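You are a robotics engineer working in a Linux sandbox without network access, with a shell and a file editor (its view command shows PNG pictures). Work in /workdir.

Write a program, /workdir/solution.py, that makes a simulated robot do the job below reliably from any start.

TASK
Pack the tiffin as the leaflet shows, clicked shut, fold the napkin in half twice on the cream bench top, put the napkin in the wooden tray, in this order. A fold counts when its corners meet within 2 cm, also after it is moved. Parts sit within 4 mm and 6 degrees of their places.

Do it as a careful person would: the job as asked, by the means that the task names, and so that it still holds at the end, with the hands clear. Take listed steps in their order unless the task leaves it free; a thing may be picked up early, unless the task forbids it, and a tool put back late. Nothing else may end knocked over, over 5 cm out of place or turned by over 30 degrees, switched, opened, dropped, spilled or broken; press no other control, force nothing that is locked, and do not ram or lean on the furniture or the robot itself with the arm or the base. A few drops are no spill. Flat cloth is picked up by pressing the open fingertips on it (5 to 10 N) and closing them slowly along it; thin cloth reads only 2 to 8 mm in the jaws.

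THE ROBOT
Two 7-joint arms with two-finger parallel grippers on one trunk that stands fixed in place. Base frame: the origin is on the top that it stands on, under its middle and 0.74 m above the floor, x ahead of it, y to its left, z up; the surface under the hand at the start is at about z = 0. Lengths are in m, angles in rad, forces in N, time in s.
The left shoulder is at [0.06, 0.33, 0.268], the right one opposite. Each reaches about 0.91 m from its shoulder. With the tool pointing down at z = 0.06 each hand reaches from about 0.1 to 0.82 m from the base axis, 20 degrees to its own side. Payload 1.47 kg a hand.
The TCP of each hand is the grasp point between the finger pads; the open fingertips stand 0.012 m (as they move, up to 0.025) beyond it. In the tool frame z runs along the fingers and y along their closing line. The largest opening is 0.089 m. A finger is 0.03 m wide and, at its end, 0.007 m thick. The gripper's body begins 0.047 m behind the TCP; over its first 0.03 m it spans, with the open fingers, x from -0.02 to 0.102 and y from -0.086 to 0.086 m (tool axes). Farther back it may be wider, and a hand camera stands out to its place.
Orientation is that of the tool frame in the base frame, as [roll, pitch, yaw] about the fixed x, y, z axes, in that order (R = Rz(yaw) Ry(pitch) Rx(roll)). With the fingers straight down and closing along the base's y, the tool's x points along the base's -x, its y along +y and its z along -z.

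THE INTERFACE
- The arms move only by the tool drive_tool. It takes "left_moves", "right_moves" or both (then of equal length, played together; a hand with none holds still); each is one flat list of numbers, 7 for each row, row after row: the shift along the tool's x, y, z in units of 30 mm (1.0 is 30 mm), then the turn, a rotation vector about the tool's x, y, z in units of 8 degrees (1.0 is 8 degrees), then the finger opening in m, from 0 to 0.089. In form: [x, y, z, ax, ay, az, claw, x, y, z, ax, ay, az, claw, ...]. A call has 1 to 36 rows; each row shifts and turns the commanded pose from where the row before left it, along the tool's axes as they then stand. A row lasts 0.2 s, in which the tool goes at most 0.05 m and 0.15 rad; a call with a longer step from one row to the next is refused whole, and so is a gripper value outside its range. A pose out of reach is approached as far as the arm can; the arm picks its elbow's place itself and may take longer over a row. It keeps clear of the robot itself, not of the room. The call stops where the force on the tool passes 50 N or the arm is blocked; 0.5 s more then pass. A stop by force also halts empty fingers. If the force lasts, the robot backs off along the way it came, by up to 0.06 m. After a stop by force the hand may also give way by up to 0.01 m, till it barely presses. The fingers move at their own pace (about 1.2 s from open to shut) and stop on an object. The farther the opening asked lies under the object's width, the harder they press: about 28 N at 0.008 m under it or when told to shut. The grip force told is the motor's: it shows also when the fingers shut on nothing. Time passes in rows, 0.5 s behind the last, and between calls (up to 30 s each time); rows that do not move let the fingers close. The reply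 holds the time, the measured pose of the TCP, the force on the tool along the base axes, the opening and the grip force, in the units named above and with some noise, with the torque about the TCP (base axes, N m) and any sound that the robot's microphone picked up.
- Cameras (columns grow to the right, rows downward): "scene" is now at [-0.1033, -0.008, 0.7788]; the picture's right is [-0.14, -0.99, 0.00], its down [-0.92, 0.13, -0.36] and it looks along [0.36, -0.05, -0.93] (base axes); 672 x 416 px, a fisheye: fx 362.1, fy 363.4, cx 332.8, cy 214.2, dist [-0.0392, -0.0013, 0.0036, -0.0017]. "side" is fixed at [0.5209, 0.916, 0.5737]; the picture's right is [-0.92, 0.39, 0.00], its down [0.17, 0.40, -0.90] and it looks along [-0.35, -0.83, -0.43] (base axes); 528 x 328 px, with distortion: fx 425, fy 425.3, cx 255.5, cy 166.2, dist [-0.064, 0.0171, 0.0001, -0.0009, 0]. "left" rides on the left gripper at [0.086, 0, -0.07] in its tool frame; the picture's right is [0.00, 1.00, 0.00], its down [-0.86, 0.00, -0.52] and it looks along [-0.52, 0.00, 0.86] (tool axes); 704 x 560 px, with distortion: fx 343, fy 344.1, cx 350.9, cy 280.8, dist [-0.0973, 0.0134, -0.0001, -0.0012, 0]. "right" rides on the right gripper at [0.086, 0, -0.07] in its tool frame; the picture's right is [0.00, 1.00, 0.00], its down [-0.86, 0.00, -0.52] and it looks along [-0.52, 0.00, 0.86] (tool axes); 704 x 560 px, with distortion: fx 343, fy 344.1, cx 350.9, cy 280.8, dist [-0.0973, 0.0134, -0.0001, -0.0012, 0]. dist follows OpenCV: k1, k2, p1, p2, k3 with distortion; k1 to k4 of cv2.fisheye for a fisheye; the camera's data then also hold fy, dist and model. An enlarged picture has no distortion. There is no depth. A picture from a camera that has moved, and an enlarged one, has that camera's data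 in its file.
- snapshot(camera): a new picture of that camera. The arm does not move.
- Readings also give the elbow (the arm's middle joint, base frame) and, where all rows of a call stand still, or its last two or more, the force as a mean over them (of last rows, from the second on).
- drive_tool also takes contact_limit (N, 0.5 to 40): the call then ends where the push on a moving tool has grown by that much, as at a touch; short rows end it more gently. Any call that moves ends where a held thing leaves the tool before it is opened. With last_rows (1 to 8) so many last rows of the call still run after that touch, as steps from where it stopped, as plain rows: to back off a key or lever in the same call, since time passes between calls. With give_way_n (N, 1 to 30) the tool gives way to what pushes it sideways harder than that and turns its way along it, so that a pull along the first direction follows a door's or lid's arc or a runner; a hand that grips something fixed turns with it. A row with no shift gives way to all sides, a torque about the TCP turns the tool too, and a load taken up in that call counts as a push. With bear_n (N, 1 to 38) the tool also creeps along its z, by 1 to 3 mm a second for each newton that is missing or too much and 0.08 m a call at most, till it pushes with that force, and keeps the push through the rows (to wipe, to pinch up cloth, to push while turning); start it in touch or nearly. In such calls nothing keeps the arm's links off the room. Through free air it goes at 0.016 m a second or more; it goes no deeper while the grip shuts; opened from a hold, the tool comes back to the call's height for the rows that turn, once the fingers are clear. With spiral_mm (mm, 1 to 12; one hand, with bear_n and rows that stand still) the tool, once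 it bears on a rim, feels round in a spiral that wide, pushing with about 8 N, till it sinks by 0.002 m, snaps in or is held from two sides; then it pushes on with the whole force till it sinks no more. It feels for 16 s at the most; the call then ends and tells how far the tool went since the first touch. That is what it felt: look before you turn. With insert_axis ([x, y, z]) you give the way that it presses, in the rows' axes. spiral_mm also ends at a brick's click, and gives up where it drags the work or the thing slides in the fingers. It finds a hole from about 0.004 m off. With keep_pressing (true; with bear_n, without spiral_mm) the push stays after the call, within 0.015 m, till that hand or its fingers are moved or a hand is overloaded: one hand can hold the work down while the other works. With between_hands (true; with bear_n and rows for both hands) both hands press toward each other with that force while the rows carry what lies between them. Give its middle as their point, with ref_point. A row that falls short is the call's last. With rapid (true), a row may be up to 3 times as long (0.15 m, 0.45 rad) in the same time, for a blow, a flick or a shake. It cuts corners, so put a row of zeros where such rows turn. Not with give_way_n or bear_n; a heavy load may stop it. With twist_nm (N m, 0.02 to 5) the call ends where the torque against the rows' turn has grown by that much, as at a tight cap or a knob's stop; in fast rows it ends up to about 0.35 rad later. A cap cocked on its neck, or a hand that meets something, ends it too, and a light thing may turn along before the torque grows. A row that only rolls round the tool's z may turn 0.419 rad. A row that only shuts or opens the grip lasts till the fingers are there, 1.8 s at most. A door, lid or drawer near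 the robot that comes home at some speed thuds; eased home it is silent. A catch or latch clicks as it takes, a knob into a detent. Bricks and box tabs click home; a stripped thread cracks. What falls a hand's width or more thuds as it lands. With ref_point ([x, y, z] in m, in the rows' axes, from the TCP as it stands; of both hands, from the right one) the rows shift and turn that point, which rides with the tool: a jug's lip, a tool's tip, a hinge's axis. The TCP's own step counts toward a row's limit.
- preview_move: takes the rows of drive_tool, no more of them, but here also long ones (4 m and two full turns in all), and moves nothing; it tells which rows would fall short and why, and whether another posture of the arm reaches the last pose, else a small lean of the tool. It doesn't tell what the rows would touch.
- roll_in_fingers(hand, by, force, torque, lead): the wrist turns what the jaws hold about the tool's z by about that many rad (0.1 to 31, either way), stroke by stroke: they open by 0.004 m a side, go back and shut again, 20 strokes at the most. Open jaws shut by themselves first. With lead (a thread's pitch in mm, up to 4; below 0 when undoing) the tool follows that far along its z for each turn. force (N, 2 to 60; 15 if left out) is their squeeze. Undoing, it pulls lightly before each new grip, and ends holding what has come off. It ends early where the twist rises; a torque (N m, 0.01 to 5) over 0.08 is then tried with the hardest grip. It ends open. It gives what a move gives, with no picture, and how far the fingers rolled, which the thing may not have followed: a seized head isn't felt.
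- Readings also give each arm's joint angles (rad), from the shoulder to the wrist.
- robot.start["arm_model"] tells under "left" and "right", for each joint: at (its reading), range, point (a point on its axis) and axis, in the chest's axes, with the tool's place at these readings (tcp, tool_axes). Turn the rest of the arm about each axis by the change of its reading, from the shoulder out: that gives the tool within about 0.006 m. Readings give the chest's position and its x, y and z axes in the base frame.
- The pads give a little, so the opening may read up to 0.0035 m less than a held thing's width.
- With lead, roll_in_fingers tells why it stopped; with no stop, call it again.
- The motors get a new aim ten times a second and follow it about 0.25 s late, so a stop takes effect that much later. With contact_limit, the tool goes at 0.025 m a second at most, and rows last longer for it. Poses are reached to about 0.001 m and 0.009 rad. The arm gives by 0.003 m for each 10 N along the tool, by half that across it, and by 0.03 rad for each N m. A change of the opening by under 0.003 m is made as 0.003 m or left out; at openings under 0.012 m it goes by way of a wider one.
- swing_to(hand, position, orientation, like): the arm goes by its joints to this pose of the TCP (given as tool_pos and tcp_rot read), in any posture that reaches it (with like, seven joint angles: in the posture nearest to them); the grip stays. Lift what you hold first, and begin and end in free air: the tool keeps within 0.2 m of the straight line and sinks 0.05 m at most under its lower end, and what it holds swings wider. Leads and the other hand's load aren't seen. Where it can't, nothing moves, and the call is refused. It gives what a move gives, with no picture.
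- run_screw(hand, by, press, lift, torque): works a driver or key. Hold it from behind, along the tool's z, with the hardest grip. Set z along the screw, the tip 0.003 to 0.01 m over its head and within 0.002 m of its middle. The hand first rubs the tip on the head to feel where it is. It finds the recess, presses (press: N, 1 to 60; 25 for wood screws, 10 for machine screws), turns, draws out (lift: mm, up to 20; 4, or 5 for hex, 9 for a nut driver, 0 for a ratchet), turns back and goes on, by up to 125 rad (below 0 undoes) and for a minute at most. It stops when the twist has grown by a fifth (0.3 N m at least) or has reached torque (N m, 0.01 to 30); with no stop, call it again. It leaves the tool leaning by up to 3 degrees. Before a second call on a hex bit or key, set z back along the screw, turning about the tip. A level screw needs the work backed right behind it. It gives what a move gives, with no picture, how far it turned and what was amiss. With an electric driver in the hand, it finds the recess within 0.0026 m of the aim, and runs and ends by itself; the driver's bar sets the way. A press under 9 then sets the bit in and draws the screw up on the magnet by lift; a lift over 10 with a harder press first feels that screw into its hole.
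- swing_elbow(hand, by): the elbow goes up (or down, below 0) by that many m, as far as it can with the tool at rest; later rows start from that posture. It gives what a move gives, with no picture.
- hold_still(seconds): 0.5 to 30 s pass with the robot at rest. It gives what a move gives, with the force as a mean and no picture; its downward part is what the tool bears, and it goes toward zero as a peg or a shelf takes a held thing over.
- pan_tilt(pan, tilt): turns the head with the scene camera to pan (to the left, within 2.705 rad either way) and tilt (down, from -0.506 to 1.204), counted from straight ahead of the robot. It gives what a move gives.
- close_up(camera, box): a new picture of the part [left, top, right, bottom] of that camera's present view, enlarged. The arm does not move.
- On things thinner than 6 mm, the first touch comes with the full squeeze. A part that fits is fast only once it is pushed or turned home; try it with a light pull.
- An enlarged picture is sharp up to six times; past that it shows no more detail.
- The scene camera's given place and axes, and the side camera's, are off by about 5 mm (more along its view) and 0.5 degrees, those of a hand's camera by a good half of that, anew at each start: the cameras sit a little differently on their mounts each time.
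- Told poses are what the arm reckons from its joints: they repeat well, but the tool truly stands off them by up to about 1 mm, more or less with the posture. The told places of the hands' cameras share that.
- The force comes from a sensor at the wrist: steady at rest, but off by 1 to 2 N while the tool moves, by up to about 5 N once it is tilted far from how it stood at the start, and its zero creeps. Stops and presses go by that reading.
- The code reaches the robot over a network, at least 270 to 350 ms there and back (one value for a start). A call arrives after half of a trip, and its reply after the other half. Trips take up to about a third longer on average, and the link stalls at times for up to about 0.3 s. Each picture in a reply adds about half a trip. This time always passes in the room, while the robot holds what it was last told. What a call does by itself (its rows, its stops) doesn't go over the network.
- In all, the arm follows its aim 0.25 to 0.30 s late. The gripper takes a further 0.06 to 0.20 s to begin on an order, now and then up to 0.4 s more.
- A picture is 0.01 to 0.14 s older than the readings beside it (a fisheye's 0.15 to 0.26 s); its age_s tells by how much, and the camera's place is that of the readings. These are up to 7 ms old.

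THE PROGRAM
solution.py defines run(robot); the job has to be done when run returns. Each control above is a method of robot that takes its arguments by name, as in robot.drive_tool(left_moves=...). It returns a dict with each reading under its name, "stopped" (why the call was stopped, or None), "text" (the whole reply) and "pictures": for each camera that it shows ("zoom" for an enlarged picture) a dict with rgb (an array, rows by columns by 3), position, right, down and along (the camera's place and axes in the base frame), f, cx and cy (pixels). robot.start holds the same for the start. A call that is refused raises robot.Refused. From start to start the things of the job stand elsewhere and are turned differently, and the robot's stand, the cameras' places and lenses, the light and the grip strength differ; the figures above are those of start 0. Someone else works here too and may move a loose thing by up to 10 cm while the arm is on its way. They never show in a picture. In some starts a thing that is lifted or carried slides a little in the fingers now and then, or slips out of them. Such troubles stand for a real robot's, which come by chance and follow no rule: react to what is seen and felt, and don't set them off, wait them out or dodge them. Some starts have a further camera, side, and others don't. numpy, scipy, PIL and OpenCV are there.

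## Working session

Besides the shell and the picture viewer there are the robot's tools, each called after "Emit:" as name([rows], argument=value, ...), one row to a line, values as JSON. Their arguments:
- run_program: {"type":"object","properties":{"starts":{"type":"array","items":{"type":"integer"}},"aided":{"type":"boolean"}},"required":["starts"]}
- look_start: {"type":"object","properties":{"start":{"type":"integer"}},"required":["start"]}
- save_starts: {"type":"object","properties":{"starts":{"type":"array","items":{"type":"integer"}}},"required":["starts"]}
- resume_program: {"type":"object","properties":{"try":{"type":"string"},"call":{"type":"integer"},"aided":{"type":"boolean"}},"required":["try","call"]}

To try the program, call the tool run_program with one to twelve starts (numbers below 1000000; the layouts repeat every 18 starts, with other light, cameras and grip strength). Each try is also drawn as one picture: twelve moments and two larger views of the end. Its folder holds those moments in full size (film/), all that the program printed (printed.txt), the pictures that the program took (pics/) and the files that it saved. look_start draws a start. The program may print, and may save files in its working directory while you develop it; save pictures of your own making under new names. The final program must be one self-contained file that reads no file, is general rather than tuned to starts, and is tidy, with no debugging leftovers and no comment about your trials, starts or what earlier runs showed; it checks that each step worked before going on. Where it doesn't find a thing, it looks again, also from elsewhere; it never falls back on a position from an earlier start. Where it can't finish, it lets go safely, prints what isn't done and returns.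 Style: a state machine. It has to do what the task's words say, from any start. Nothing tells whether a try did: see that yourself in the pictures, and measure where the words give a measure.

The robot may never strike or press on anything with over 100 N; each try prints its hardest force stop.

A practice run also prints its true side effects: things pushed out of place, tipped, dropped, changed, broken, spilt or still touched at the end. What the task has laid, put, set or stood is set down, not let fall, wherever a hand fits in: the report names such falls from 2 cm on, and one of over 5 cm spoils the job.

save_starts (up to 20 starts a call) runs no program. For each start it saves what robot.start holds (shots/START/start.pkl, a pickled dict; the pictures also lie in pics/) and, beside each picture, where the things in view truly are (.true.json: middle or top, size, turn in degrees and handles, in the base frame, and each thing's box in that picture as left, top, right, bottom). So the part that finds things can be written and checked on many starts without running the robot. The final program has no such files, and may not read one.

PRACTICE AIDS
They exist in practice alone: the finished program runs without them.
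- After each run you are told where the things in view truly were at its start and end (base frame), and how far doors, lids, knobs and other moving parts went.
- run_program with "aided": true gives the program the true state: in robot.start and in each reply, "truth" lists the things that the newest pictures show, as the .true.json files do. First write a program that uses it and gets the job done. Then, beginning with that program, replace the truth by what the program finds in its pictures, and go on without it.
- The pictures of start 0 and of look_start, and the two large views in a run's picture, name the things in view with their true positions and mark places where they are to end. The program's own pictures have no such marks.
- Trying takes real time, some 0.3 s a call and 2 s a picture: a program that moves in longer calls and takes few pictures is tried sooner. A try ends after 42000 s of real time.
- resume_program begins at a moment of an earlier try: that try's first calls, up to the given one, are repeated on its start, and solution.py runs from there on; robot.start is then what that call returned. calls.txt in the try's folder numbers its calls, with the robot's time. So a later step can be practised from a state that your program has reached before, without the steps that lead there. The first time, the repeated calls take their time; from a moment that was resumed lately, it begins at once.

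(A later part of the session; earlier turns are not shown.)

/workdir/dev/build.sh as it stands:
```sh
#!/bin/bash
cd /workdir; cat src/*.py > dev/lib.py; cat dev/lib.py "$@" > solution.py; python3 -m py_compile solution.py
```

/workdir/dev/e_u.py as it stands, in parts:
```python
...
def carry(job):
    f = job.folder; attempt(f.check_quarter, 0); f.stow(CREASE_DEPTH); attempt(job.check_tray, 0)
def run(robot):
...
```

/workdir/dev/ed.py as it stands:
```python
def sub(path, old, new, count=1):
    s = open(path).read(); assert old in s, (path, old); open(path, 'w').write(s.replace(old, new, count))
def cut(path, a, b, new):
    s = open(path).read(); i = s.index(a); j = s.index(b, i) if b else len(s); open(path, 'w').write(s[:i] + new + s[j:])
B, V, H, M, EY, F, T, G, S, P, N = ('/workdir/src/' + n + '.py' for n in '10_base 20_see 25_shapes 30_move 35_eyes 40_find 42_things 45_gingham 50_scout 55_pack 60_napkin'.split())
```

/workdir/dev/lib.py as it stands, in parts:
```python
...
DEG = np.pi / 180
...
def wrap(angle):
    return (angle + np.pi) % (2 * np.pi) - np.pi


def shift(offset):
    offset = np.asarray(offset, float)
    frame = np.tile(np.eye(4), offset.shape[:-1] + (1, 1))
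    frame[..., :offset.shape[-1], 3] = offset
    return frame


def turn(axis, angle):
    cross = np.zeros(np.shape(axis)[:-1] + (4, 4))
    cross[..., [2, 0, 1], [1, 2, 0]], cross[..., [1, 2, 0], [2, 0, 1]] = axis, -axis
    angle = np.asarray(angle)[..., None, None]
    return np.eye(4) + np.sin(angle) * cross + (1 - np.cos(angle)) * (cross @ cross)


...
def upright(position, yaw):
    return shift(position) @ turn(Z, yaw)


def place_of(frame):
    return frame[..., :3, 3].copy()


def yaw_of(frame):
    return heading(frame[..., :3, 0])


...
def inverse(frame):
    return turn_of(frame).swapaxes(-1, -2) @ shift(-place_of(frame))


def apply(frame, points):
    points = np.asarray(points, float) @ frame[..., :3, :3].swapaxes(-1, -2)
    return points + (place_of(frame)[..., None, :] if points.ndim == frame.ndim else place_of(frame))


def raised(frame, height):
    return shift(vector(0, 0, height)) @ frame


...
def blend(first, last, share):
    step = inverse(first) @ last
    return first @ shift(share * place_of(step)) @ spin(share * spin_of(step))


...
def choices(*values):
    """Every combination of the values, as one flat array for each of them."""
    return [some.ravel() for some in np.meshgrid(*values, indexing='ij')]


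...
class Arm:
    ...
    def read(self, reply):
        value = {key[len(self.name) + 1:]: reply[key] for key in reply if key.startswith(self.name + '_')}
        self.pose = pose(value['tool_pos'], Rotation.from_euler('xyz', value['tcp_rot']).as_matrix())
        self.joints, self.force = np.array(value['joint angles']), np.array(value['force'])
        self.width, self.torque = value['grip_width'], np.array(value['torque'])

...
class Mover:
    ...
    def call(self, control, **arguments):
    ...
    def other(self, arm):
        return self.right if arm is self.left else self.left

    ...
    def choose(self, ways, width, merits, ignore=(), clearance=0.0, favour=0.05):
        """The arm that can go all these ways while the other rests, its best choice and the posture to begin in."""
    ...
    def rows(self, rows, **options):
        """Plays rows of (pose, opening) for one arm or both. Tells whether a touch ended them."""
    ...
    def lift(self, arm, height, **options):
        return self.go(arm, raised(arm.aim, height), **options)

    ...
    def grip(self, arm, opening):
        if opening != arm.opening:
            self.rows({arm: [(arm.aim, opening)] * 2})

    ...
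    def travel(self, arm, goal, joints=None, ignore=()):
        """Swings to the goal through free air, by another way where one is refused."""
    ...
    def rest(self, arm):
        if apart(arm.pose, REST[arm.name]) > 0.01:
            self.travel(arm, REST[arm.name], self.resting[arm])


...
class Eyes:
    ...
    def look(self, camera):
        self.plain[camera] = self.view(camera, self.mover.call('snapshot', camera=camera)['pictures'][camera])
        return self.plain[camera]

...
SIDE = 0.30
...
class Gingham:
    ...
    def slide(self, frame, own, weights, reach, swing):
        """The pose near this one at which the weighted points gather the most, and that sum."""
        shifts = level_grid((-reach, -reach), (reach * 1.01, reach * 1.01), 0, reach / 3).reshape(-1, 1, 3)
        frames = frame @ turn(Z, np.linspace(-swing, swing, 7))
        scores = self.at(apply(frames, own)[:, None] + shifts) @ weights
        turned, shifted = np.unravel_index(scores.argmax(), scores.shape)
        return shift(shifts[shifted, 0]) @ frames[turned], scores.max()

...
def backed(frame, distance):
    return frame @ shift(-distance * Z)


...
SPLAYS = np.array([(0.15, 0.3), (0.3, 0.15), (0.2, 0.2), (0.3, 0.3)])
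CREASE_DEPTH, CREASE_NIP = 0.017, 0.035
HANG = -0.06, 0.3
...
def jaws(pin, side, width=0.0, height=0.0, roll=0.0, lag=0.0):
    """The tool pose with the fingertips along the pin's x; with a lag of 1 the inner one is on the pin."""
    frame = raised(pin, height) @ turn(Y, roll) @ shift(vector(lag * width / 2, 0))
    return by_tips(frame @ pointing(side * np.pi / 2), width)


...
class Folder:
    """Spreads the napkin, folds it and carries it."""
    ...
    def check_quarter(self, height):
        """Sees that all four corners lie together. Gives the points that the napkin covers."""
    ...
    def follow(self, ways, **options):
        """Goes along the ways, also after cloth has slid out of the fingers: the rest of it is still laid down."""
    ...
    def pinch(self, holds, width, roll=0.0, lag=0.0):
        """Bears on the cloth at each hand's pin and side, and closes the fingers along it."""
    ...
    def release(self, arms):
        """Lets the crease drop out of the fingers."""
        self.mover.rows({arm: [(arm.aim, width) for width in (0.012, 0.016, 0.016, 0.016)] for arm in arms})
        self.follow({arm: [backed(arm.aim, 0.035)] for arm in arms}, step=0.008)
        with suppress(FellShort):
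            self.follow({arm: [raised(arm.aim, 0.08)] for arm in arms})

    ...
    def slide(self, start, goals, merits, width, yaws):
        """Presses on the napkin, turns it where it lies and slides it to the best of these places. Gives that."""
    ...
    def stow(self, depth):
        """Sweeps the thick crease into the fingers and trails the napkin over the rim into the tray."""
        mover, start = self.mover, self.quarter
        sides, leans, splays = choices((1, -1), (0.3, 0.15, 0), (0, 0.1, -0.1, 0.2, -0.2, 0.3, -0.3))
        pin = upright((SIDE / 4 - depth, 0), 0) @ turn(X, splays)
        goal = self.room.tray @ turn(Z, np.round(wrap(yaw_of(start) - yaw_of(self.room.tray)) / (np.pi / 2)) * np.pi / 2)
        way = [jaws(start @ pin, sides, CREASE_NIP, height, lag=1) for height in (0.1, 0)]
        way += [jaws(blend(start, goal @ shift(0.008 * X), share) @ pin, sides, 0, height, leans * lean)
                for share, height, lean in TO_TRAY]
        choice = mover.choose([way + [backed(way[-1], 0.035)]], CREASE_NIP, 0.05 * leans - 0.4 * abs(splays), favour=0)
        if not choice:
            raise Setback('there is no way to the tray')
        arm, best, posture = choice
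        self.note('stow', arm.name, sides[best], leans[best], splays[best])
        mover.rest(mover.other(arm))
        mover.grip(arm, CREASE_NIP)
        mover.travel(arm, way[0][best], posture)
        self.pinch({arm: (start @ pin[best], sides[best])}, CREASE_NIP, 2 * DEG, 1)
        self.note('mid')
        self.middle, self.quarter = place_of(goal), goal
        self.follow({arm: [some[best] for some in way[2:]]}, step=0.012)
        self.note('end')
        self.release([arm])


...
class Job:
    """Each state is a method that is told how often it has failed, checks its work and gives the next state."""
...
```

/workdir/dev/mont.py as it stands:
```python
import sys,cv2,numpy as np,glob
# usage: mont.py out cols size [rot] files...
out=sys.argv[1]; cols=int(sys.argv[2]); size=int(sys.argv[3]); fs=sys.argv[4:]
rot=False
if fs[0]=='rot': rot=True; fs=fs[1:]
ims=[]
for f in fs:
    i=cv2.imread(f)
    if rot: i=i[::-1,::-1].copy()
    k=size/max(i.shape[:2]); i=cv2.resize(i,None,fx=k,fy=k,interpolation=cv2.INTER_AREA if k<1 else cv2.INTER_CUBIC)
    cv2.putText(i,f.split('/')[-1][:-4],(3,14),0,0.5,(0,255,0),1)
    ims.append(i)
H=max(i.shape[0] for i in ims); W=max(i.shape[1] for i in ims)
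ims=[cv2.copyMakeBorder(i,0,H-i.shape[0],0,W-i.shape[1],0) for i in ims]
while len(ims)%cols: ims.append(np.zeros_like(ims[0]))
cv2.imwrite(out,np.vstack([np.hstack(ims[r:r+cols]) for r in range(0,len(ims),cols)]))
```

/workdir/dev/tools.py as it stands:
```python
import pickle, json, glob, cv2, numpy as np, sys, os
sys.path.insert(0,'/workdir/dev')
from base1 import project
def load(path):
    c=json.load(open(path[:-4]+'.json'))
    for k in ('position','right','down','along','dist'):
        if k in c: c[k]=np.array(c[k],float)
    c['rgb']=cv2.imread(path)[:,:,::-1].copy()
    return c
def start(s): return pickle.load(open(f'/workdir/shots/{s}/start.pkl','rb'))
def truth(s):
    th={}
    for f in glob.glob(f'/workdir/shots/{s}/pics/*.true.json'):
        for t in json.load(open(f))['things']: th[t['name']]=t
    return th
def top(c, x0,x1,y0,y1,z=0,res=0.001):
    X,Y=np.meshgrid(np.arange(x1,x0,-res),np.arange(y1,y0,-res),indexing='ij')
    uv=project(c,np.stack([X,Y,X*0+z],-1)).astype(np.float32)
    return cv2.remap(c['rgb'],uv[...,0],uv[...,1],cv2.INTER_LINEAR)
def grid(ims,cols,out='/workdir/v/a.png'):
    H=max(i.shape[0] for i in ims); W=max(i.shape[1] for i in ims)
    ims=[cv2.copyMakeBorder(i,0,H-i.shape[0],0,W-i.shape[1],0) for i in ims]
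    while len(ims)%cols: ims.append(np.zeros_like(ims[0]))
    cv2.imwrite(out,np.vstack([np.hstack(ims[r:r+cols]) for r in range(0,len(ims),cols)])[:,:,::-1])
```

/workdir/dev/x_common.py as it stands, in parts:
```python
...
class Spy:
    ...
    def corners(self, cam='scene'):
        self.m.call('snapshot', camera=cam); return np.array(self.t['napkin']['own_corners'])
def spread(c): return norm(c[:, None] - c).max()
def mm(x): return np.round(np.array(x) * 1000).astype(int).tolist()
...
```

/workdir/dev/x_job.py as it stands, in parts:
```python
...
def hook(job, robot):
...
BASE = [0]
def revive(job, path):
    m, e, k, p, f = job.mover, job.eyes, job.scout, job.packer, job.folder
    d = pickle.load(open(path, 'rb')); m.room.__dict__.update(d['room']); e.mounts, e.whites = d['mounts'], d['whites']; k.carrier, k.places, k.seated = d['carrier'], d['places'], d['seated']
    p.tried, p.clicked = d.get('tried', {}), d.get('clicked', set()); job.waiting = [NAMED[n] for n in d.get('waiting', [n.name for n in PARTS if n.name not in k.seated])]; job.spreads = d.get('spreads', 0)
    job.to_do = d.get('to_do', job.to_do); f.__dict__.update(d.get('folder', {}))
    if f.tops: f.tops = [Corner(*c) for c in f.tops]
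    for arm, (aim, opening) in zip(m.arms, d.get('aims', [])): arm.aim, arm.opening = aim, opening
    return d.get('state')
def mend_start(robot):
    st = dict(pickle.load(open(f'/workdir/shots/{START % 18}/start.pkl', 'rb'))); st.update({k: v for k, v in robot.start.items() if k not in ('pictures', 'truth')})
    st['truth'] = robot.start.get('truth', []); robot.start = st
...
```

View /workdir/v/m115.png

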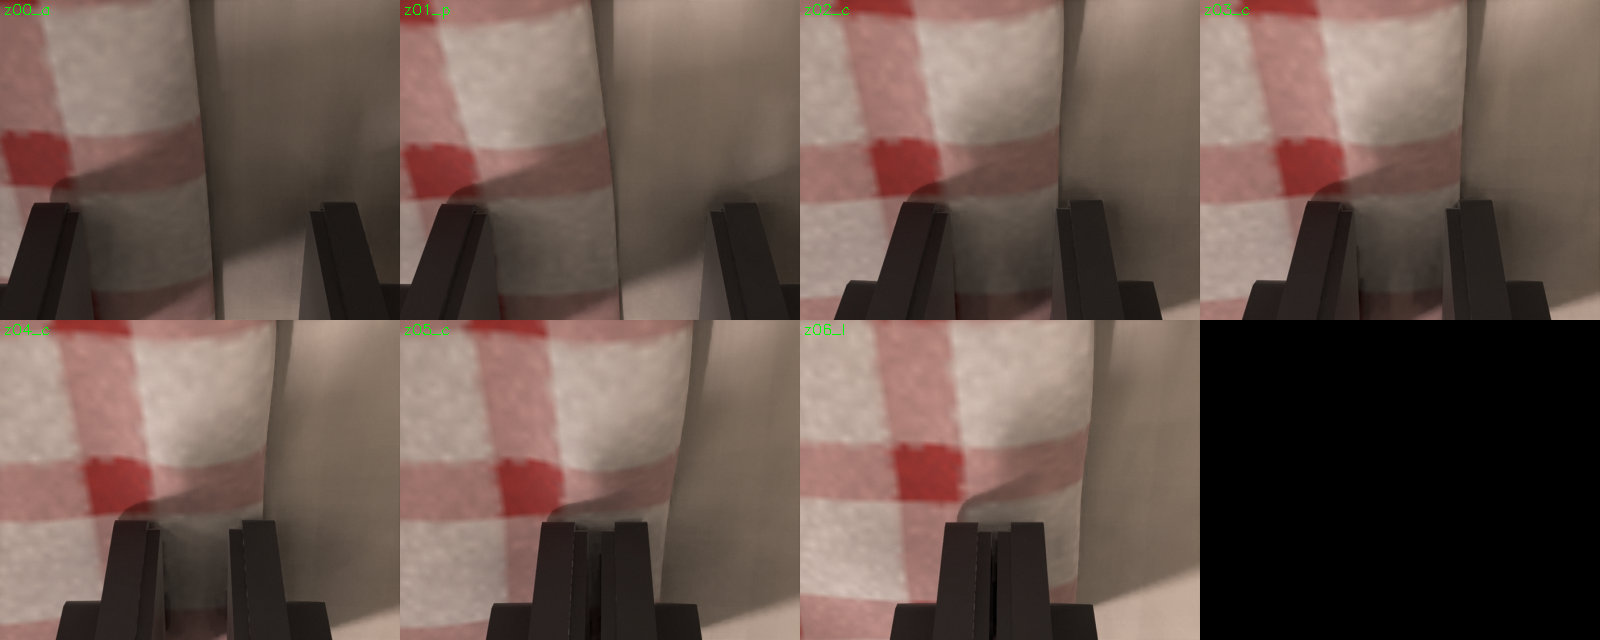

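```bash
cd /workdir && grep -n "TRAY_" src/42_things.py src/40_find.py src/25_shapes.py | head -5; cat > dev/e_p.py <<'E'
# resume at the stow of run 113: wide pinch carry
def stow(self, depth):
    mover, start = self.mover, self.quarter
    sides, splays = choices((1, -1), (0, 0.1, -0.1, 0.2, -0.2, 0.3, -0.3))
    pin = upright((SIDE / 4 - depth, 0), 0) @ turn(X, splays)
    goal = self.room.tray @ turn(Z, np.round(wrap(yaw_of(start) - yaw_of(self.room.tray)) / (np.pi / 2)) * np.pi / 2)
    way = [jaws(start @ pin, sides, CREASE_NIP, height, lag=1) for height in (0.1, 0)]
    way += [jaws(shift(back * start[:3, 0]) @ blend(start, goal, share) @ pin, sides, 0, height) for share, height, back in TO_TRAY]
    choice = mover.choose([way + [backed(way[-1], 0.035)]], CREASE_NIP, -0.4 * abs(splays), ['tray'], favour=0)
    arm, best, posture = choice
    mover.rest(mover.other(arm)); mover.grip(arm, CREASE_NIP); mover.travel(arm, way[0][best], posture)
    self.pinch({arm: (start @ pin[best], sides[best])}, CREASE_NIP, 0, 1); self.note('mid')
    self.middle, self.quarter = place_of(goal), goal
    self.follow({arm: [some[best] for some in way[2:]]}, step=0.012); self.note('end')
    widths = [0, 0.012, *np.linspace(0.012, CREASE_NIP + 0.006, 12)]; steps = [jaws(goal @ pin[best], sides[best], w, lag=1) for w in widths]
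    if UNPINCH:
        with suppress(Slipped): mover.rows({arm: [(arm.aim, 0)] * 8}, bear_n=UNPINCH, keep_pressing=True)
    mover.rows({arm: [(shift(place_of(step - steps[0])) @ arm.aim, w) for step, w in zip(steps, widths)]}, **(dict(bear_n=UNPINCH, keep_pressing=True) if UNPINCH else {})); self.note('open')
    mover.lift(arm, 0.1)
Folder.stow = stow
def run(robot):
    try:
        mend_start(robot); job = Job(robot); BASE[0] = 138; s = hook(job, robot); f = job.folder
        revive(job, '/workdir/runs/113_start1/st_138.pkl'); job.eyes.look('left'); job.eyes.look('right')
        f.check_quarter(0); old = f.note
        def tell(tag):
            c = apply(inverse(f.quarter), s.corners())[[0, 3, 2, 1]]; print(tag, str(mm((c - c[2])[[0, 1, 3]] * [-1, -1, 1])).replace(' ', ''), mm(spread(c)), mm(c[2]), end=' | ')
        def note(tag, *a):
            old(tag, *a)
            if tag == 'w': print('w', a[0], end=' ')
            if tag in ('mid', 'end', 'open'): tell(tag); job.eyes.look('right')
        f.note = note; f.stow(DEPTH); tell('done'); attempt(job.check_tray, 0)
    except Exception: print(traceback.format_exc()[-400:].replace('^', '').replace('~', ''))
def attempt(step, *a):
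    try: return step(*a)
    except Setback as e: print(f'[{step.__name__}: {str(e)[:40]}]', end=' ')
E
cat > dev/v6.py <<'E'
CREASE_NIP, DEPTH, UNPINCH = 0.062, 0.0685, 3
TO_TRAY = [(0, 0.008, 0), (0.15, 0.03, 0), (0.35, 0.04, 0), (0.75, 0.04, 0), (0.9, 0.025, 0), (1, 0.012, 0)]
E
dev/build.sh dev/x_common.py dev/x_job.py dev/e_p.py dev/v6.py && python3 -c "import solution"
```

```text
src/25_shapes.py:6:TRAY_HALF, TRAY_WALL, TRAY_TOP, TRAY_FLOOR = 0.113, 0.008, 0.022, 0.005
src/25_shapes.py:50:    return straight_sides(TRAY_HALF, TRAY_HALF, TRAY_TOP)
```

Emit:
resume_program(try="113_start1", call=138, aided=true)

```text
start 1: the program ran to its end; ended at 408 s after 25 calls; force stops 0; side effects: none; picture: runs/116_start1/film.png
truly, at the start (base frame, m): tiffin carrier middle [0.271, 0.029, 0.077], turned -91.0 degrees; yellow tin middle [0.462, 0.327, 0.029], turned -92.0 degrees; green tin middle [0.457, 0.207, 0.029], turned -92.0 degrees; red tin middle [0.345, 0.332, 0.029], turned -92.0 degrees; pickle pot middle [0.257, 0.372, 0.022], turned -92.0 degrees; steel cover middle [0.336, 0.185, 0.022], turned 90.0 degrees; tiffin spoon middle [0.206, 0.372, 0.066], turned -92.0 degrees; salt pot middle [0.254, 0.308, 0.027], turned -92.0 degrees; pickle lid middle [0.251, 0.245, 0.016], turned 88.0 degrees; carrying handle middle [0.156, 0.197, 0.014], turned 128.0 degrees; salt lid middle [0.249, 0.177, 0.016], turned 88.0 degrees; napkin middle [0.356, -0.18, 0.014], its own corners [[0.338, -0.231, 0.001], [0.256, -0.178, 0.03], [0.315, -0.033, 0.001], [0.505, -0.216, 0.003]], 41% lying open; cream bench top top [0.332, -0.075, 0.0], turned 90.0 degrees; napkin tray top [0.317, -0.454, 0.005], turned -84.0 degrees; leaflet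 middle [0.603, -0.175, 0.133], turned -87.0 degrees; yellow chopping board middle [0.345, 0.272, 0.023], turned -92.0 degrees
truly, at the end (base frame, m): tiffin carrier middle [0.38, 0.52, 0.077], turned -91.0 degrees; yellow tin middle [0.462, 0.327, 0.029], turned -92.0 degrees; green tin middle [0.457, 0.207, 0.029], turned -92.0 degrees; red tin middle [0.345, 0.332, 0.029], turned -92.0 degrees; pickle pot middle [0.257, 0.372, 0.022], turned -92.0 degrees; steel cover middle [0.336, 0.185, 0.022], turned 90.0 degrees; tiffin spoon middle [0.206, 0.372, 0.066], turned -92.0 degrees; salt pot middle [0.254, 0.308, 0.027], turned -92.0 degrees; pickle lid middle [0.251, 0.245, 0.016], turned 88.0 degrees; carrying handle middle [0.156, 0.197, 0.014], turned 128.0 degrees; salt lid middle [0.249, 0.177, 0.016], turned 88.0 degrees; napkin middle [0.316, -0.441, 0.011], its own corners [[0.242, -0.394, 0.011], [0.251, -0.353, 0.007], [0.245, -0.372, 0.007], [0.243, -0.379, 0.008]], 24% lying open; cream bench top top [0.332, -0.075, 0.0], turned 90.0 degrees; napkin tray top [0.317, -0.454, 0.005], turned -84.0 degrees; wooden tray middle [0.317, -0.454, 0.011], turned -84.0 degrees; leaflet middle [0.603, -0.175, 0.133], turned -87.0 degrees
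w [0.0048] mid [[-24,2,8],[-4,-2,1],[-6,-6,-1]] 25 [-93, -65, 2] | end [[-29,8,13],[-7,3,1],[17,-8,5]] 50 [-94, -63, 9] | open [[-28,8,14],[-7,3,1],[18,-8,0]] 51 [-92, -64, 8] | done [[-22,5,4],[-7,3,1],[18,-8,0]] 42 [-92, -64, 8] | [check_tray: the corners of the second fold do not me]
```

```bash
cd /workdir; python3 dev/mont.py v/m116.png 4 400 $(ls runs/116_start1/pics/*_right.png | tail -3) $(ls runs/116_start1/pics/*_zoom.png | tail -1)
```

```text
(no output)
```

View /workdir/v/m116.png

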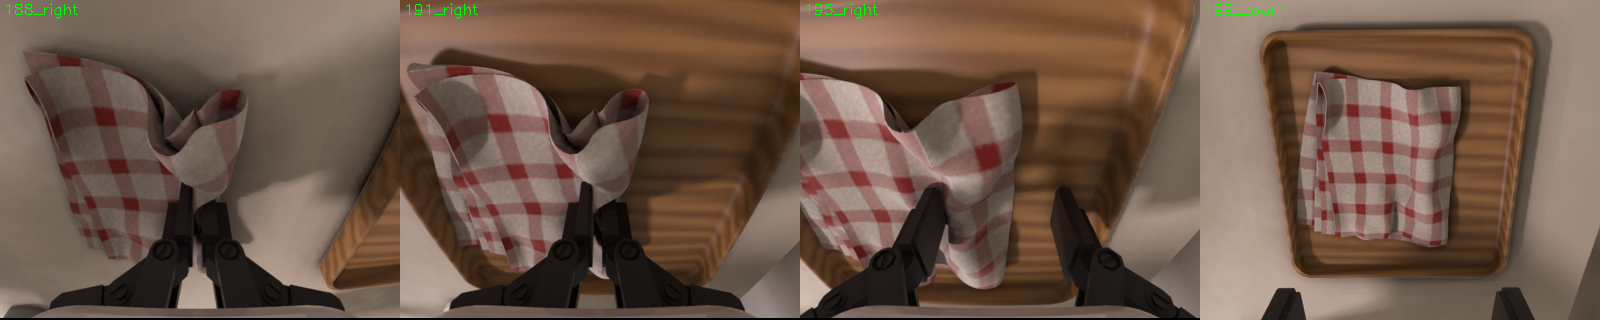

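```bash
cd /workdir
PYTHONPATH=dev python3 - <<'E'
from ed import *
sub(N, "CREASE_DEPTH, CREASE_NIP = 0.017, 0.035", "CREASE_DEPTH, CREASE_NIP, CREASE_ROLL = 0.017, 0.035, 2 * DEG")
sub(N, "CREASE_NIP, 2 * DEG, 1)", "CREASE_NIP, CREASE_ROLL, 1)")
s=open('dev/e_p.py').read(); s=s[s.index('def run(robot)'):]
s=s.replace("if tag in ('mid', 'end', 'open'): tell(tag); job.eyes.look('right')","if tag in ('mid', 'end'): tell(tag); job.mover.call('close_up', camera='right', box=[200, 170, 500, 410])").replace('f.stow(DEPTH)','f.stow(CREASE_DEPTH)')
open('dev/e_p.py','w').write('# resume at the stow of run 113\n'+s)
E
echo "CREASE_DEPTH, CREASE_NIP, CREASE_ROLL = 0.014, 0.028, 5 * DEG" > dev/v6.py
dev/build.sh dev/x_common.py dev/x_job.py dev/e_p.py dev/v6.py && python3 -c "import solution"
```

```text
(no output)
```

Emit:
resume_program(try="113_start1", call=138, aided=true)

```text
start 1: the program ran to its end; ended at 391 s after 13 calls; force stops 0; side effects: none; picture: runs/117_start1/film.png
truly, at the start (base frame, m): tiffin carrier middle [0.271, 0.029, 0.077], turned -91.0 degrees; yellow tin middle [0.462, 0.327, 0.029], turned -92.0 degrees; green tin middle [0.457, 0.207, 0.029], turned -92.0 degrees; red tin middle [0.345, 0.332, 0.029], turned -92.0 degrees; pickle pot middle [0.257, 0.372, 0.022], turned -92.0 degrees; steel cover middle [0.336, 0.185, 0.022], turned 90.0 degrees; tiffin spoon middle [0.206, 0.372, 0.066], turned -92.0 degrees; salt pot middle [0.254, 0.308, 0.027], turned -92.0 degrees; pickle lid middle [0.251, 0.245, 0.016], turned 88.0 degrees; carrying handle middle [0.156, 0.197, 0.014], turned 128.0 degrees; salt lid middle [0.249, 0.177, 0.016], turned 88.0 degrees; napkin middle [0.356, -0.18, 0.014], its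 own corners [[0.338, -0.231, 0.001], [0.256, -0.178, 0.03], [0.315, -0.033, 0.001], [0.505, -0.216, 0.003]], 41% lying open; cream bench top top [0.332, -0.075, 0.0], turned 90.0 degrees; napkin tray top [0.317, -0.454, 0.005], turned -84.0 degrees; leaflet middle [0.603, -0.175, 0.133], turned -87.0 degrees; yellow chopping board middle [0.345, 0.272, 0.023], turned -92.0 degrees
truly, at the end (base frame, m): tiffin carrier middle [0.38, 0.52, 0.077], turned -91.0 degrees; yellow tin middle [0.462, 0.327, 0.029], turned -92.0 degrees; green tin middle [0.457, 0.207, 0.029], turned -92.0 degrees; red tin middle [0.345, 0.332, 0.029], turned -92.0 degrees; pickle pot middle [0.257, 0.372, 0.022], turned -92.0 degrees; steel cover middle [0.336, 0.185, 0.022], turned 90.0 degrees; tiffin spoon middle [0.206, 0.372, 0.066], turned -92.0 degrees; salt pot middle [0.254, 0.308, 0.027], turned -92.0 degrees; pickle lid middle [0.251, 0.245, 0.016], turned 88.0 degrees; carrying handle middle [0.156, 0.197, 0.014], turned 128.0 degrees; salt lid middle [0.249, 0.177, 0.016], turned 88.0 degrees; napkin middle [0.29, -0.215, 0.002], its own corners [[0.215, -0.154, 0.011], [0.214, -0.152, 0.001], [0.208, -0.148, 0.002], [0.21, -0.15, 0.003]], 26% lying open; cream bench top top [0.332, -0.075, 0.0], turned 90.0 degrees; wooden tray middle [0.317, -0.454, 0.011], turned -84.0 degrees; leaflet middle [0.603, -0.175, 0.133], turned -87.0 degrees
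w [0.0] y, 0)
                   
  File "solution.py", line 2491, in stow
    self.pinch({arm: (start @ pin[best], sides[best])}, CREASE_NIP, CREASE_ROLL, 1)
    
  File "solution.py", line 2290, in pinch
    raise Setback('the fingers closed on no cloth')
<run_path>.Setback: the fingers closed on no cloth
```

```bash
cd /workdir && echo "CREASE_DEPTH, CREASE_NIP, CREASE_ROLL = 0.020, 0.032, 5 * DEG" > dev/v6.py; dev/build.sh dev/x_common.py dev/x_job.py dev/e_p.py dev/v6.py
```

```text
(no output)
```

Emit:
resume_program(try="113_start1", call=138, aided=true)

```text
start 1: the program ran to its end; ended at 404 s after 23 calls; force stops 0; side effects: none; picture: runs/118_start1/film.png
truly, at the start (base frame, m): tiffin carrier middle [0.271, 0.029, 0.077], turned -91.0 degrees; yellow tin middle [0.462, 0.327, 0.029], turned -92.0 degrees; green tin middle [0.457, 0.207, 0.029], turned -92.0 degrees; red tin middle [0.345, 0.332, 0.029], turned -92.0 degrees; pickle pot middle [0.257, 0.372, 0.022], turned -92.0 degrees; steel cover middle [0.336, 0.185, 0.022], turned 90.0 degrees; tiffin spoon middle [0.206, 0.372, 0.066], turned -92.0 degrees; salt pot middle [0.254, 0.308, 0.027], turned -92.0 degrees; pickle lid middle [0.251, 0.245, 0.016], turned 88.0 degrees; carrying handle middle [0.156, 0.197, 0.014], turned 128.0 degrees; salt lid middle [0.249, 0.177, 0.016], turned 88.0 degrees; napkin middle [0.356, -0.18, 0.014], its own corners [[0.338, -0.231, 0.001], [0.256, -0.178, 0.03], [0.315, -0.033, 0.001], [0.505, -0.216, 0.003]], 41% lying open; cream bench top top [0.332, -0.075, 0.0], turned 90.0 degrees; napkin tray top [0.317, -0.454, 0.005], turned -84.0 degrees; leaflet middle [0.603, -0.175, 0.133], turned -87.0 degrees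; yellow chopping board middle [0.345, 0.272, 0.023], turned -92.0 degrees
truly, at the end (base frame, m): tiffin carrier middle [0.38, 0.52, 0.077], turned -91.0 degrees; yellow tin middle [0.462, 0.327, 0.029], turned -92.0 degrees; green tin middle [0.457, 0.207, 0.029], turned -92.0 degrees; red tin middle [0.345, 0.332, 0.029], turned -92.0 degrees; pickle pot middle [0.257, 0.372, 0.022], turned -92.0 degrees; steel cover middle [0.336, 0.185, 0.022], turned 90.0 degrees; tiffin spoon middle [0.206, 0.372, 0.066], turned -92.0 degrees; salt pot middle [0.254, 0.308, 0.027], turned -92.0 degrees; pickle lid middle [0.251, 0.245, 0.016], turned 88.0 degrees; carrying handle middle [0.156, 0.197, 0.014], turned 128.0 degrees; salt lid middle [0.249, 0.177, 0.016], turned 88.0 degrees; napkin middle [0.315, -0.452, 0.008], its own corners [[0.239, -0.405, 0.015], [0.241, -0.378, 0.006], [0.237, -0.375, 0.007], [0.242, -0.377, 0.008]], 27% lying open; cream bench top top [0.332, -0.075, 0.0], turned 90.0 degrees; napkin tray top [0.317, -0.454, 0.005], turned -84.0 degrees; wooden tray middle [0.317, -0.454, 0.011], turned -84.0 degrees; leaflet middle [0.603, -0.175, 0.133], turned -87.0 degrees
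w [0.0021] mid [[-18,-7,10],[-2,-3,1],[-5,-6,-1]] 22 [-88, -80, 2] | end [[-31,1,8],[-2,-5,1],[-3,-4,-1]] 32 [-90, -72, 8] | done [[-30,1,8],[-2,-5,1],[-3,-4,-1]] 31 [-90, -72, 8] | [check_tray: the corners of the second fold do not me]
```

```bash
cd /workdir; python3 dev/mont.py v/m117.png 3 420 $(ls runs/117_start1/pics/*_zoom.png | tail -3) $(ls runs/118_start1/pics/*_zoom.png | tail -3)
```

```text
(no output)
```

View /workdir/v/m117.png

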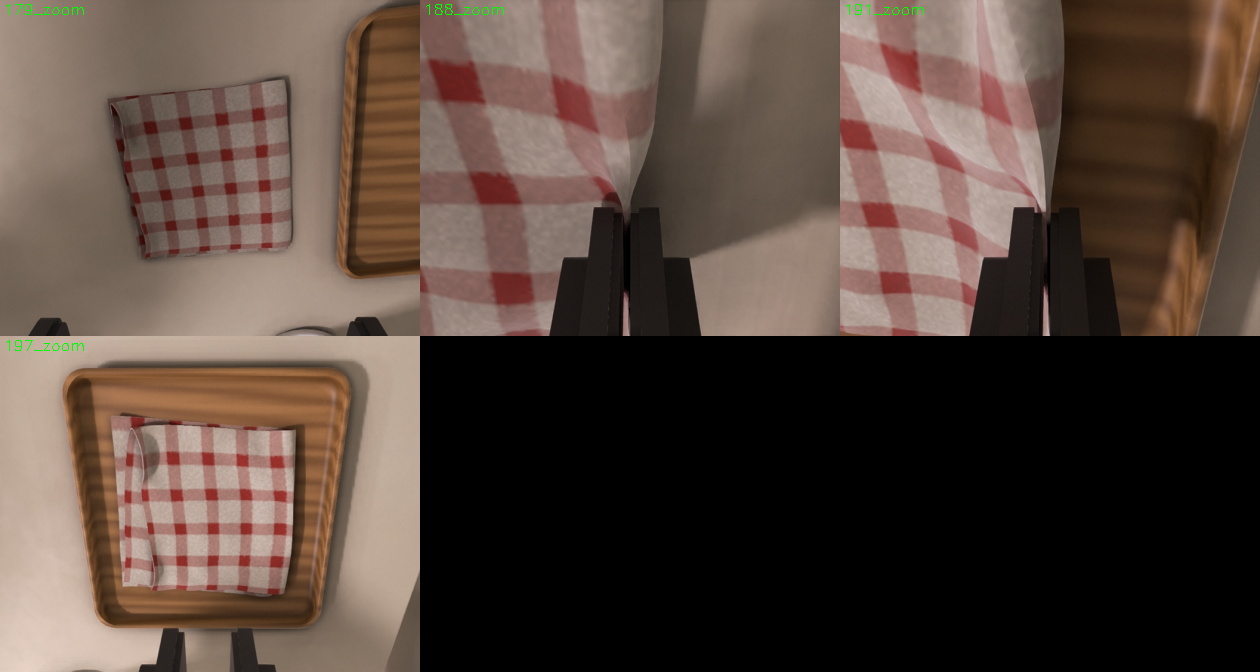

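```bash
cd /workdir
cat >> dev/e_p.py <<'E'
def stow(self, depth):
    mover, sense = self.mover, 1
    tray = self.room.tray @ turn(Z, np.round(wrap(yaw_of(self.quarter) - yaw_of(self.room.tray)) / (np.pi / 2)) * np.pi / 2)
    start = tray @ upright((-0.26, 0), -sense * np.pi / 4)
    self.quarter = self.slide(raised(self.quarter, -self.quarter[2, 3]), start[None], np.zeros(1), 0.05, np.arange(0, 360, 30) * DEG)
    self.check_quarter(0); start = self.quarter
    sides, leans, splays = choices((1, -1), (LEAN, LEAN / 2, 0), (0, 0.1, -0.1))
    pin = upright((SIDE / 4, sense * SIDE / 4), sense * np.pi / 4) @ shift(-DEPTH * X) @ turn(X, splays)
    goal = tray @ upright((0.008, 0), -sense * END_YAW * DEG)
    way = [jaws(start @ pin, sides, CREASE_NIP, height, lag=1) for height in (0.1, 0)]
    way += [jaws(shift(share * place_of(goal - start)) @ start @ turn(Z, turned * wrap(yaw_of(goal) - yaw_of(start))) @ pin, sides, 0, height, leans * lean) for share, turned, height, lean in TO_TRAY]
    arm, best, posture = mover.choose([way + [backed(way[-1], 0.035)]], CREASE_NIP, 0.05 * leans - 0.4 * abs(splays), favour=0)
    mover.rest(mover.other(arm)); mover.grip(arm, CREASE_NIP); mover.travel(arm, way[0][best], posture)
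    self.pinch({arm: (start @ pin[best], sides[best])}, CREASE_NIP, 0, 1); self.note('mid')
    self.middle, self.quarter = place_of(goal), goal
    self.follow({arm: [some[best] for some in way[2:]]}, step=0.012); self.note('end')
    self.release([arm])
Folder.stow = stow
E
sed -i "s/camera='right', box/camera=min(job.mover.arms, key=lambda a: a.pose[2, 3]).name, box/" dev/e_p.py
cat > dev/v6.py <<'E'
CREASE_NIP, DEPTH, LEAN, END_YAW = 0.0375, 0.05, 0.3, 20
TO_TRAY = [(0, 0, 0.008, 0), (0.15, 0, 0.04, 0.5), (0.35, 0, 0.05, 1), (0.7, 0.2, 0.05, 1), (0.85, 0.6, 0.04, 1), (1, 1, 0.025, 1)]
E
dev/build.sh dev/x_common.py dev/x_job.py dev/e_p.py dev/v6.py && python3 -c "import solution"
```

```text
(no output)
```

Emit:
resume_program(try="113_start1", call=138, aided=true)

```text
start 1: the program ran to its end; ended at 433 s after 36 calls; force stops 0; side effects: none; picture: runs/119_start1/film.png
truly, at the start (base frame, m): tiffin carrier middle [0.271, 0.029, 0.077], turned -91.0 degrees; yellow tin middle [0.462, 0.327, 0.029], turned -92.0 degrees; green tin middle [0.457, 0.207, 0.029], turned -92.0 degrees; red tin middle [0.345, 0.332, 0.029], turned -92.0 degrees; pickle pot middle [0.257, 0.372, 0.022], turned -92.0 degrees; steel cover middle [0.336, 0.185, 0.022], turned 90.0 degrees; tiffin spoon middle [0.206, 0.372, 0.066], turned -92.0 degrees; salt pot middle [0.254, 0.308, 0.027], turned -92.0 degrees; pickle lid middle [0.251, 0.245, 0.016], turned 88.0 degrees; carrying handle middle [0.156, 0.197, 0.014], turned 128.0 degrees; salt lid middle [0.249, 0.177, 0.016], turned 88.0 degrees; napkin middle [0.356, -0.18, 0.014], its own corners [[0.338, -0.231, 0.001], [0.256, -0.178, 0.03], [0.315, -0.033, 0.001], [0.505, -0.216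, 0.003]], 41% lying open; cream bench top top [0.332, -0.075, 0.0], turned 90.0 degrees; napkin tray top [0.317, -0.454, 0.005], turned -84.0 degrees; leaflet middle [0.603, -0.175, 0.133], turned -87.0 degrees; yellow chopping board middle [0.345, 0.272, 0.023], turned -92.0 degrees
truly, at the end (base frame, m): tiffin carrier middle [0.38, 0.52, 0.077], turned -91.0 degrees; yellow tin middle [0.462, 0.327, 0.029], turned -92.0 degrees; green tin middle [0.457, 0.207, 0.029], turned -92.0 degrees; red tin middle [0.345, 0.332, 0.029], turned -92.0 degrees; pickle pot middle [0.257, 0.372, 0.022], turned -92.0 degrees; steel cover middle [0.336, 0.185, 0.022], turned 90.0 degrees; tiffin spoon middle [0.206, 0.372, 0.066], turned -92.0 degrees; salt pot middle [0.254, 0.308, 0.027], turned -92.0 degrees; pickle lid middle [0.251, 0.245, 0.016], turned 88.0 degrees; carrying handle middle [0.156, 0.197, 0.014], turned 128.0 degrees; salt lid middle [0.249, 0.177, 0.016], turned 88.0 degrees; napkin middle [0.326, -0.43, 0.009], its own corners [[0.303, -0.352, 0.021], [0.283, -0.339, 0.035], [0.283, -0.339, 0.038], [0.303, -0.346, 0.027]], 27% lying open; cream bench top top [0.332, -0.075, 0.0], turned 90.0 degrees; napkin tray top [0.317, -0.454, 0.005], turned -84.0 degrees; wooden tray middle [0.317, -0.454, 0.011], turned -84.0 degrees; leaflet middle [0.603, -0.175, 0.133], turned -87.0 degrees
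w [0.0021] mid [[-9,-9,10],[-2,-3,1],[-5,-7,-1]] 16 [-85, -83, 2] | end [[-9,-23,-16],[-3,-21,-10],[-1,0,-2]] 29 [-114, -66, 38] | done [[-8,-23,-17],[-2,-21,-11],[0,0,-3]] 29 [-113, -66, 39] | [check_tray: the corners of the second fold do not me]
```

```bash
cd /workdir; cat runs/119_start1/log.txt | cut -c1-200; python3 dev/mont.py v/m119.png 4 400 $(ls runs/119_start1/pics/*_zoom.png | tail -4)
```

```text
373 quarter [154, 151] beyond [5, 0] top [148, 151] 0.82 true [[-71,-72,11],[-74,-73,1],[-78,-79,2],[-76,-76,3]] 13
373 slide left [-2, 21, 0] -44
402 quarter [153, 151] beyond [7, 0] top [146, 150] 0.76 true [[-69,-71,12],[-72,-73,1],[-76,-79,2],[-75,-76,3]] 14
417 w [0.0021]
417 mid
424 end
433 quarter [155, 165] beyond [24, 23] top [131, 142] 0.61 true [[-64,-54,21],[-69,-77,35],[-69,-77,38],[-69,-56,27]] 29
```

View /workdir/v/m119.png

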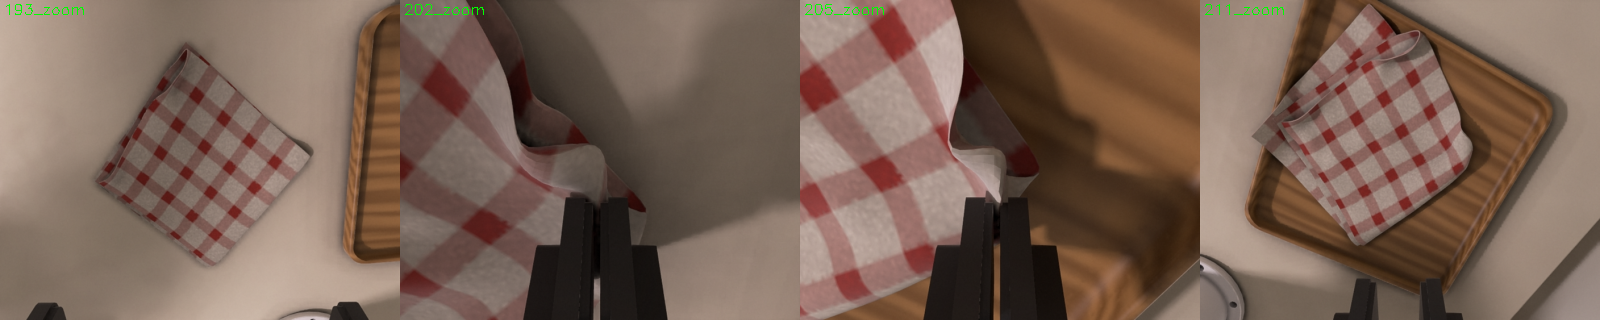

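```bash
cd /workdir
python3 - <<'E'
s=open('/workdir/dev/e_p.py').read(); s=s[:s.index('def stow(self')]
s+='''def stow(self, depth):
    mover, start, sense = self.mover, self.quarter, 1
    sides, leans = choices((1, -1), (LEAN, LEAN / 2, 0))
    pin = upright((SIDE / 4 - DEPTH, sense * (CENTRE - (LAG > 0) * CREASE_NIP / 2)), sense * np.pi / 2)
    goal = self.room.tray @ turn(Z, np.round(wrap(yaw_of(start) - yaw_of(self.room.tray)) / (np.pi / 2)) * np.pi / 2)
    way = [jaws(start @ pin, sides, CREASE_NIP, height, lag=LAG) for height in (0.1, 0)]
    way += [jaws(raised(blend(start, goal @ shift(0.008 * X), share) @ pin, height) @ turn(X, sense * leans * lean), sides, 0) for share, height, lean in TO_TRAY]
    arm, best, posture = mover.choose([way + [backed(way[-1], 0.035)]], CREASE_NIP, 0.05 * leans, favour=0)
    mover.rest(mover.other(arm)); mover.grip(arm, CREASE_NIP); mover.travel(arm, way[0][best], posture)
    self.pinch({arm: (start @ pin, sides[best])}, CREASE_NIP, 0, LAG); self.note('mid')
    self.middle, self.quarter = place_of(goal), goal
    self.follow({arm: [some[best] for some in way[2:]]}, step=0.012); self.note('end')
    mover.rows({arm: [(arm.aim, width) for width in (0.012, 0.02, 0.03, 0.03)]}); mover.lift(arm, 0.1, step=0.015)
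Folder.stow = stow
'''
open('/workdir/dev/e_p.py','w').write(s.replace('box=[200, 170, 500, 410]','box=[100, 60, 600, 460]'))
E
cat > dev/v6.py <<'E'
CREASE_NIP, DEPTH, CENTRE, LAG, LEAN = 0.062, 0.011, 0.025, 1, 0
TO_TRAY = [(0, 0.008, 0), (0.15, 0.04, 0.5), (0.35, 0.045, 1), (0.7, 0.045, 1), (0.85, 0.03, 1), (1, 0.015, 1)]
E
dev/build.sh dev/x_common.py dev/x_job.py dev/e_p.py dev/v6.py && python3 -c "import solution"
```

```text
(no output)
```

Emit:
resume_program(try="113_start1", call=138, aided=true)

```text
start 1: the program ran to its end; ended at 406 s after 22 calls; force stops 0; side effects: none; picture: runs/120_start1/film.png
truly, at the start (base frame, m): tiffin carrier middle [0.271, 0.029, 0.077], turned -91.0 degrees; yellow tin middle [0.462, 0.327, 0.029], turned -92.0 degrees; green tin middle [0.457, 0.207, 0.029], turned -92.0 degrees; red tin middle [0.345, 0.332, 0.029], turned -92.0 degrees; pickle pot middle [0.257, 0.372, 0.022], turned -92.0 degrees; steel cover middle [0.336, 0.185, 0.022], turned 90.0 degrees; tiffin spoon middle [0.206, 0.372, 0.066], turned -92.0 degrees; salt pot middle [0.254, 0.308, 0.027], turned -92.0 degrees; pickle lid middle [0.251, 0.245, 0.016], turned 88.0 degrees; carrying handle middle [0.156, 0.197, 0.014], turned 128.0 degrees; salt lid middle [0.249, 0.177, 0.016], turned 88.0 degrees; napkin middle [0.356, -0.18, 0.014], its own corners [[0.338, -0.231, 0.001], [0.256, -0.178, 0.03], [0.315, -0.033, 0.001], [0.505, -0.216, 0.003]], 41% lying open; cream bench top top [0.332, -0.075, 0.0], turned 90.0 degrees; napkin tray top [0.317, -0.454, 0.005], turned -84.0 degrees; leaflet middle [0.603, -0.175, 0.133], turned -87.0 degrees; yellow chopping board middle [0.345, 0.272, 0.023], turned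 -92.0 degrees
truly, at the end (base frame, m): tiffin carrier middle [0.38, 0.52, 0.077], turned -91.0 degrees; yellow tin middle [0.462, 0.327, 0.029], turned -92.0 degrees; green tin middle [0.457, 0.207, 0.029], turned -92.0 degrees; red tin middle [0.345, 0.332, 0.029], turned -92.0 degrees; pickle pot middle [0.257, 0.372, 0.022], turned -92.0 degrees; steel cover middle [0.336, 0.185, 0.022], turned 90.0 degrees; tiffin spoon middle [0.206, 0.372, 0.066], turned -92.0 degrees; salt pot middle [0.254, 0.308, 0.027], turned -92.0 degrees; pickle lid middle [0.251, 0.245, 0.016], turned 88.0 degrees; carrying handle middle [0.156, 0.197, 0.014], turned 128.0 degrees; salt lid middle [0.249, 0.177, 0.016], turned 88.0 degrees; napkin middle [0.305, -0.46, 0.01], its own corners [[0.25, -0.39, 0.017], [0.248, -0.37, 0.006], [0.247, -0.369, 0.007], [0.251, -0.373, 0.008]], 25% lying open; cream bench top top [0.332, -0.075, 0.0], turned 90.0 degrees; napkin tray top [0.317, -0.454, 0.005], turned -84.0 degrees; wooden tray middle [0.317, -0.454, 0.011], turned -84.0 degrees; leaflet middle [0.603, -0.175, 0.133], turned -87.0 degrees
w [0.0037] mid [[-12,-5,10],[-2,-2,1],[-6,-6,-1]] 16 [-83, -83, 2] | end [[-21,-1,9],[-4,-4,1],[0,-2,-1]] 23 [-94, -63, 8] | done [[-21,-1,10],[-4,-4,1],[-1,-1,-1]] 23 [-95, -62, 8] | [check_tray: the corners of the second fold do not me]
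```

```bash
cd /workdir; python3 dev/mont.py v/m120.png 3 480 $(ls runs/120_start1/pics/*_zoom.png | tail -3)
```

```text
(no output)
```

View /workdir/v/m120.png

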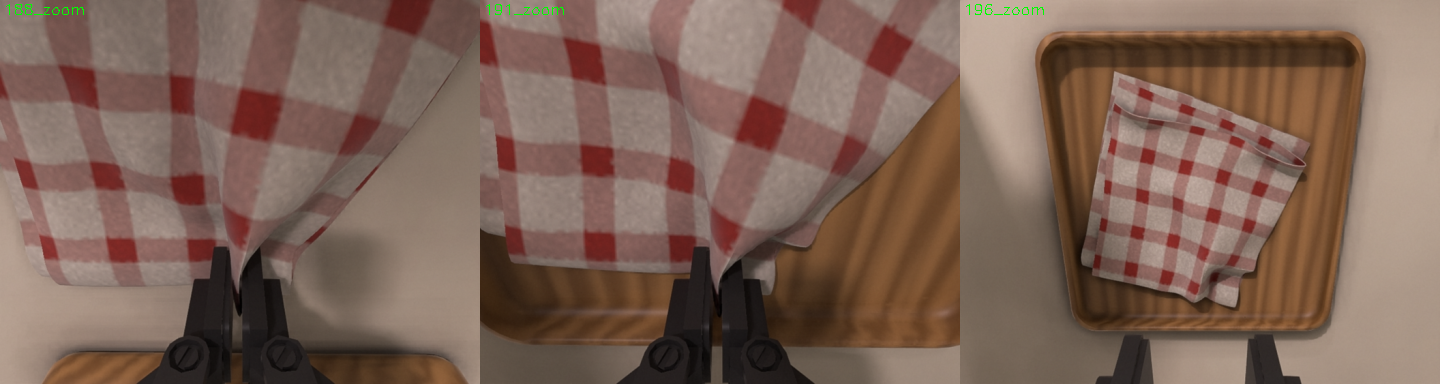

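```bash
cd /workdir; cat dev/off.py | head -30; ls runs/120_start1/pics | tr '\n' ' '
```

```text
import sys; sys.path.insert(0,'dev')
from lib import *
from tools import load
import glob, json
np.set_printoptions(precision=3,suppress=True,linewidth=200)
mm=lambda x:np.round(np.array(x)*1000).astype(int).tolist()
own=pose([0.086,0,-0.07],np.array([[0,1,0],[-0.857,0,-0.515],[-0.515,0,0.857]]).T)
def view(path):
    c=load(path); cam=pose(c['position'],np.array([c[k] for k in ('right','down','along')]).T); tool=cam@inverse(own)
    v=View(c,tool,np.zeros(6),np.zeros((0,4)),np.zeros((0,4))); v.white=bench_colour(v); return v
def zooms(run): return sorted(glob.glob(f'runs/{run}/pics/*zoom.png'))
def heap(run):
    z=zooms(run); n=[int(p[-12:-9]) for p in z]
    return z[[i for i in range(8,len(n)) if n[i]-n[i-1]>=12][0]]
def aim_point(v):
    d=v.camera[:3,2]; c=v.picture; r=v.camera[:3,:3]@np.array([(v.rgb.shape[1]/2-c['cx'])/c['f'],(v.rgb.shape[0]/2-c['cy'])/c['f'],1]); return v.eye-r*v.eye[2]/r[2]
def top(v,g):
    return v.flattened(g.grid)[0].astype(np.uint8).copy()
def px(g,p): return tuple(int(x) for x in (np.array(p)[:2]-g.grid[0,0,:2])/0.0015)
174_left.json 174_left.png 175_right.json 175_right.png 179_zoom.json 179_zoom.png 187_scene.json 187_scene.png 188_zoom.json 188_zoom.png 190_scene.json 190_scene.png 191_zoom.json 191_zoom.png 194_scene.json 194_scene.png 196_zoom.json 196_zoom.png 
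```

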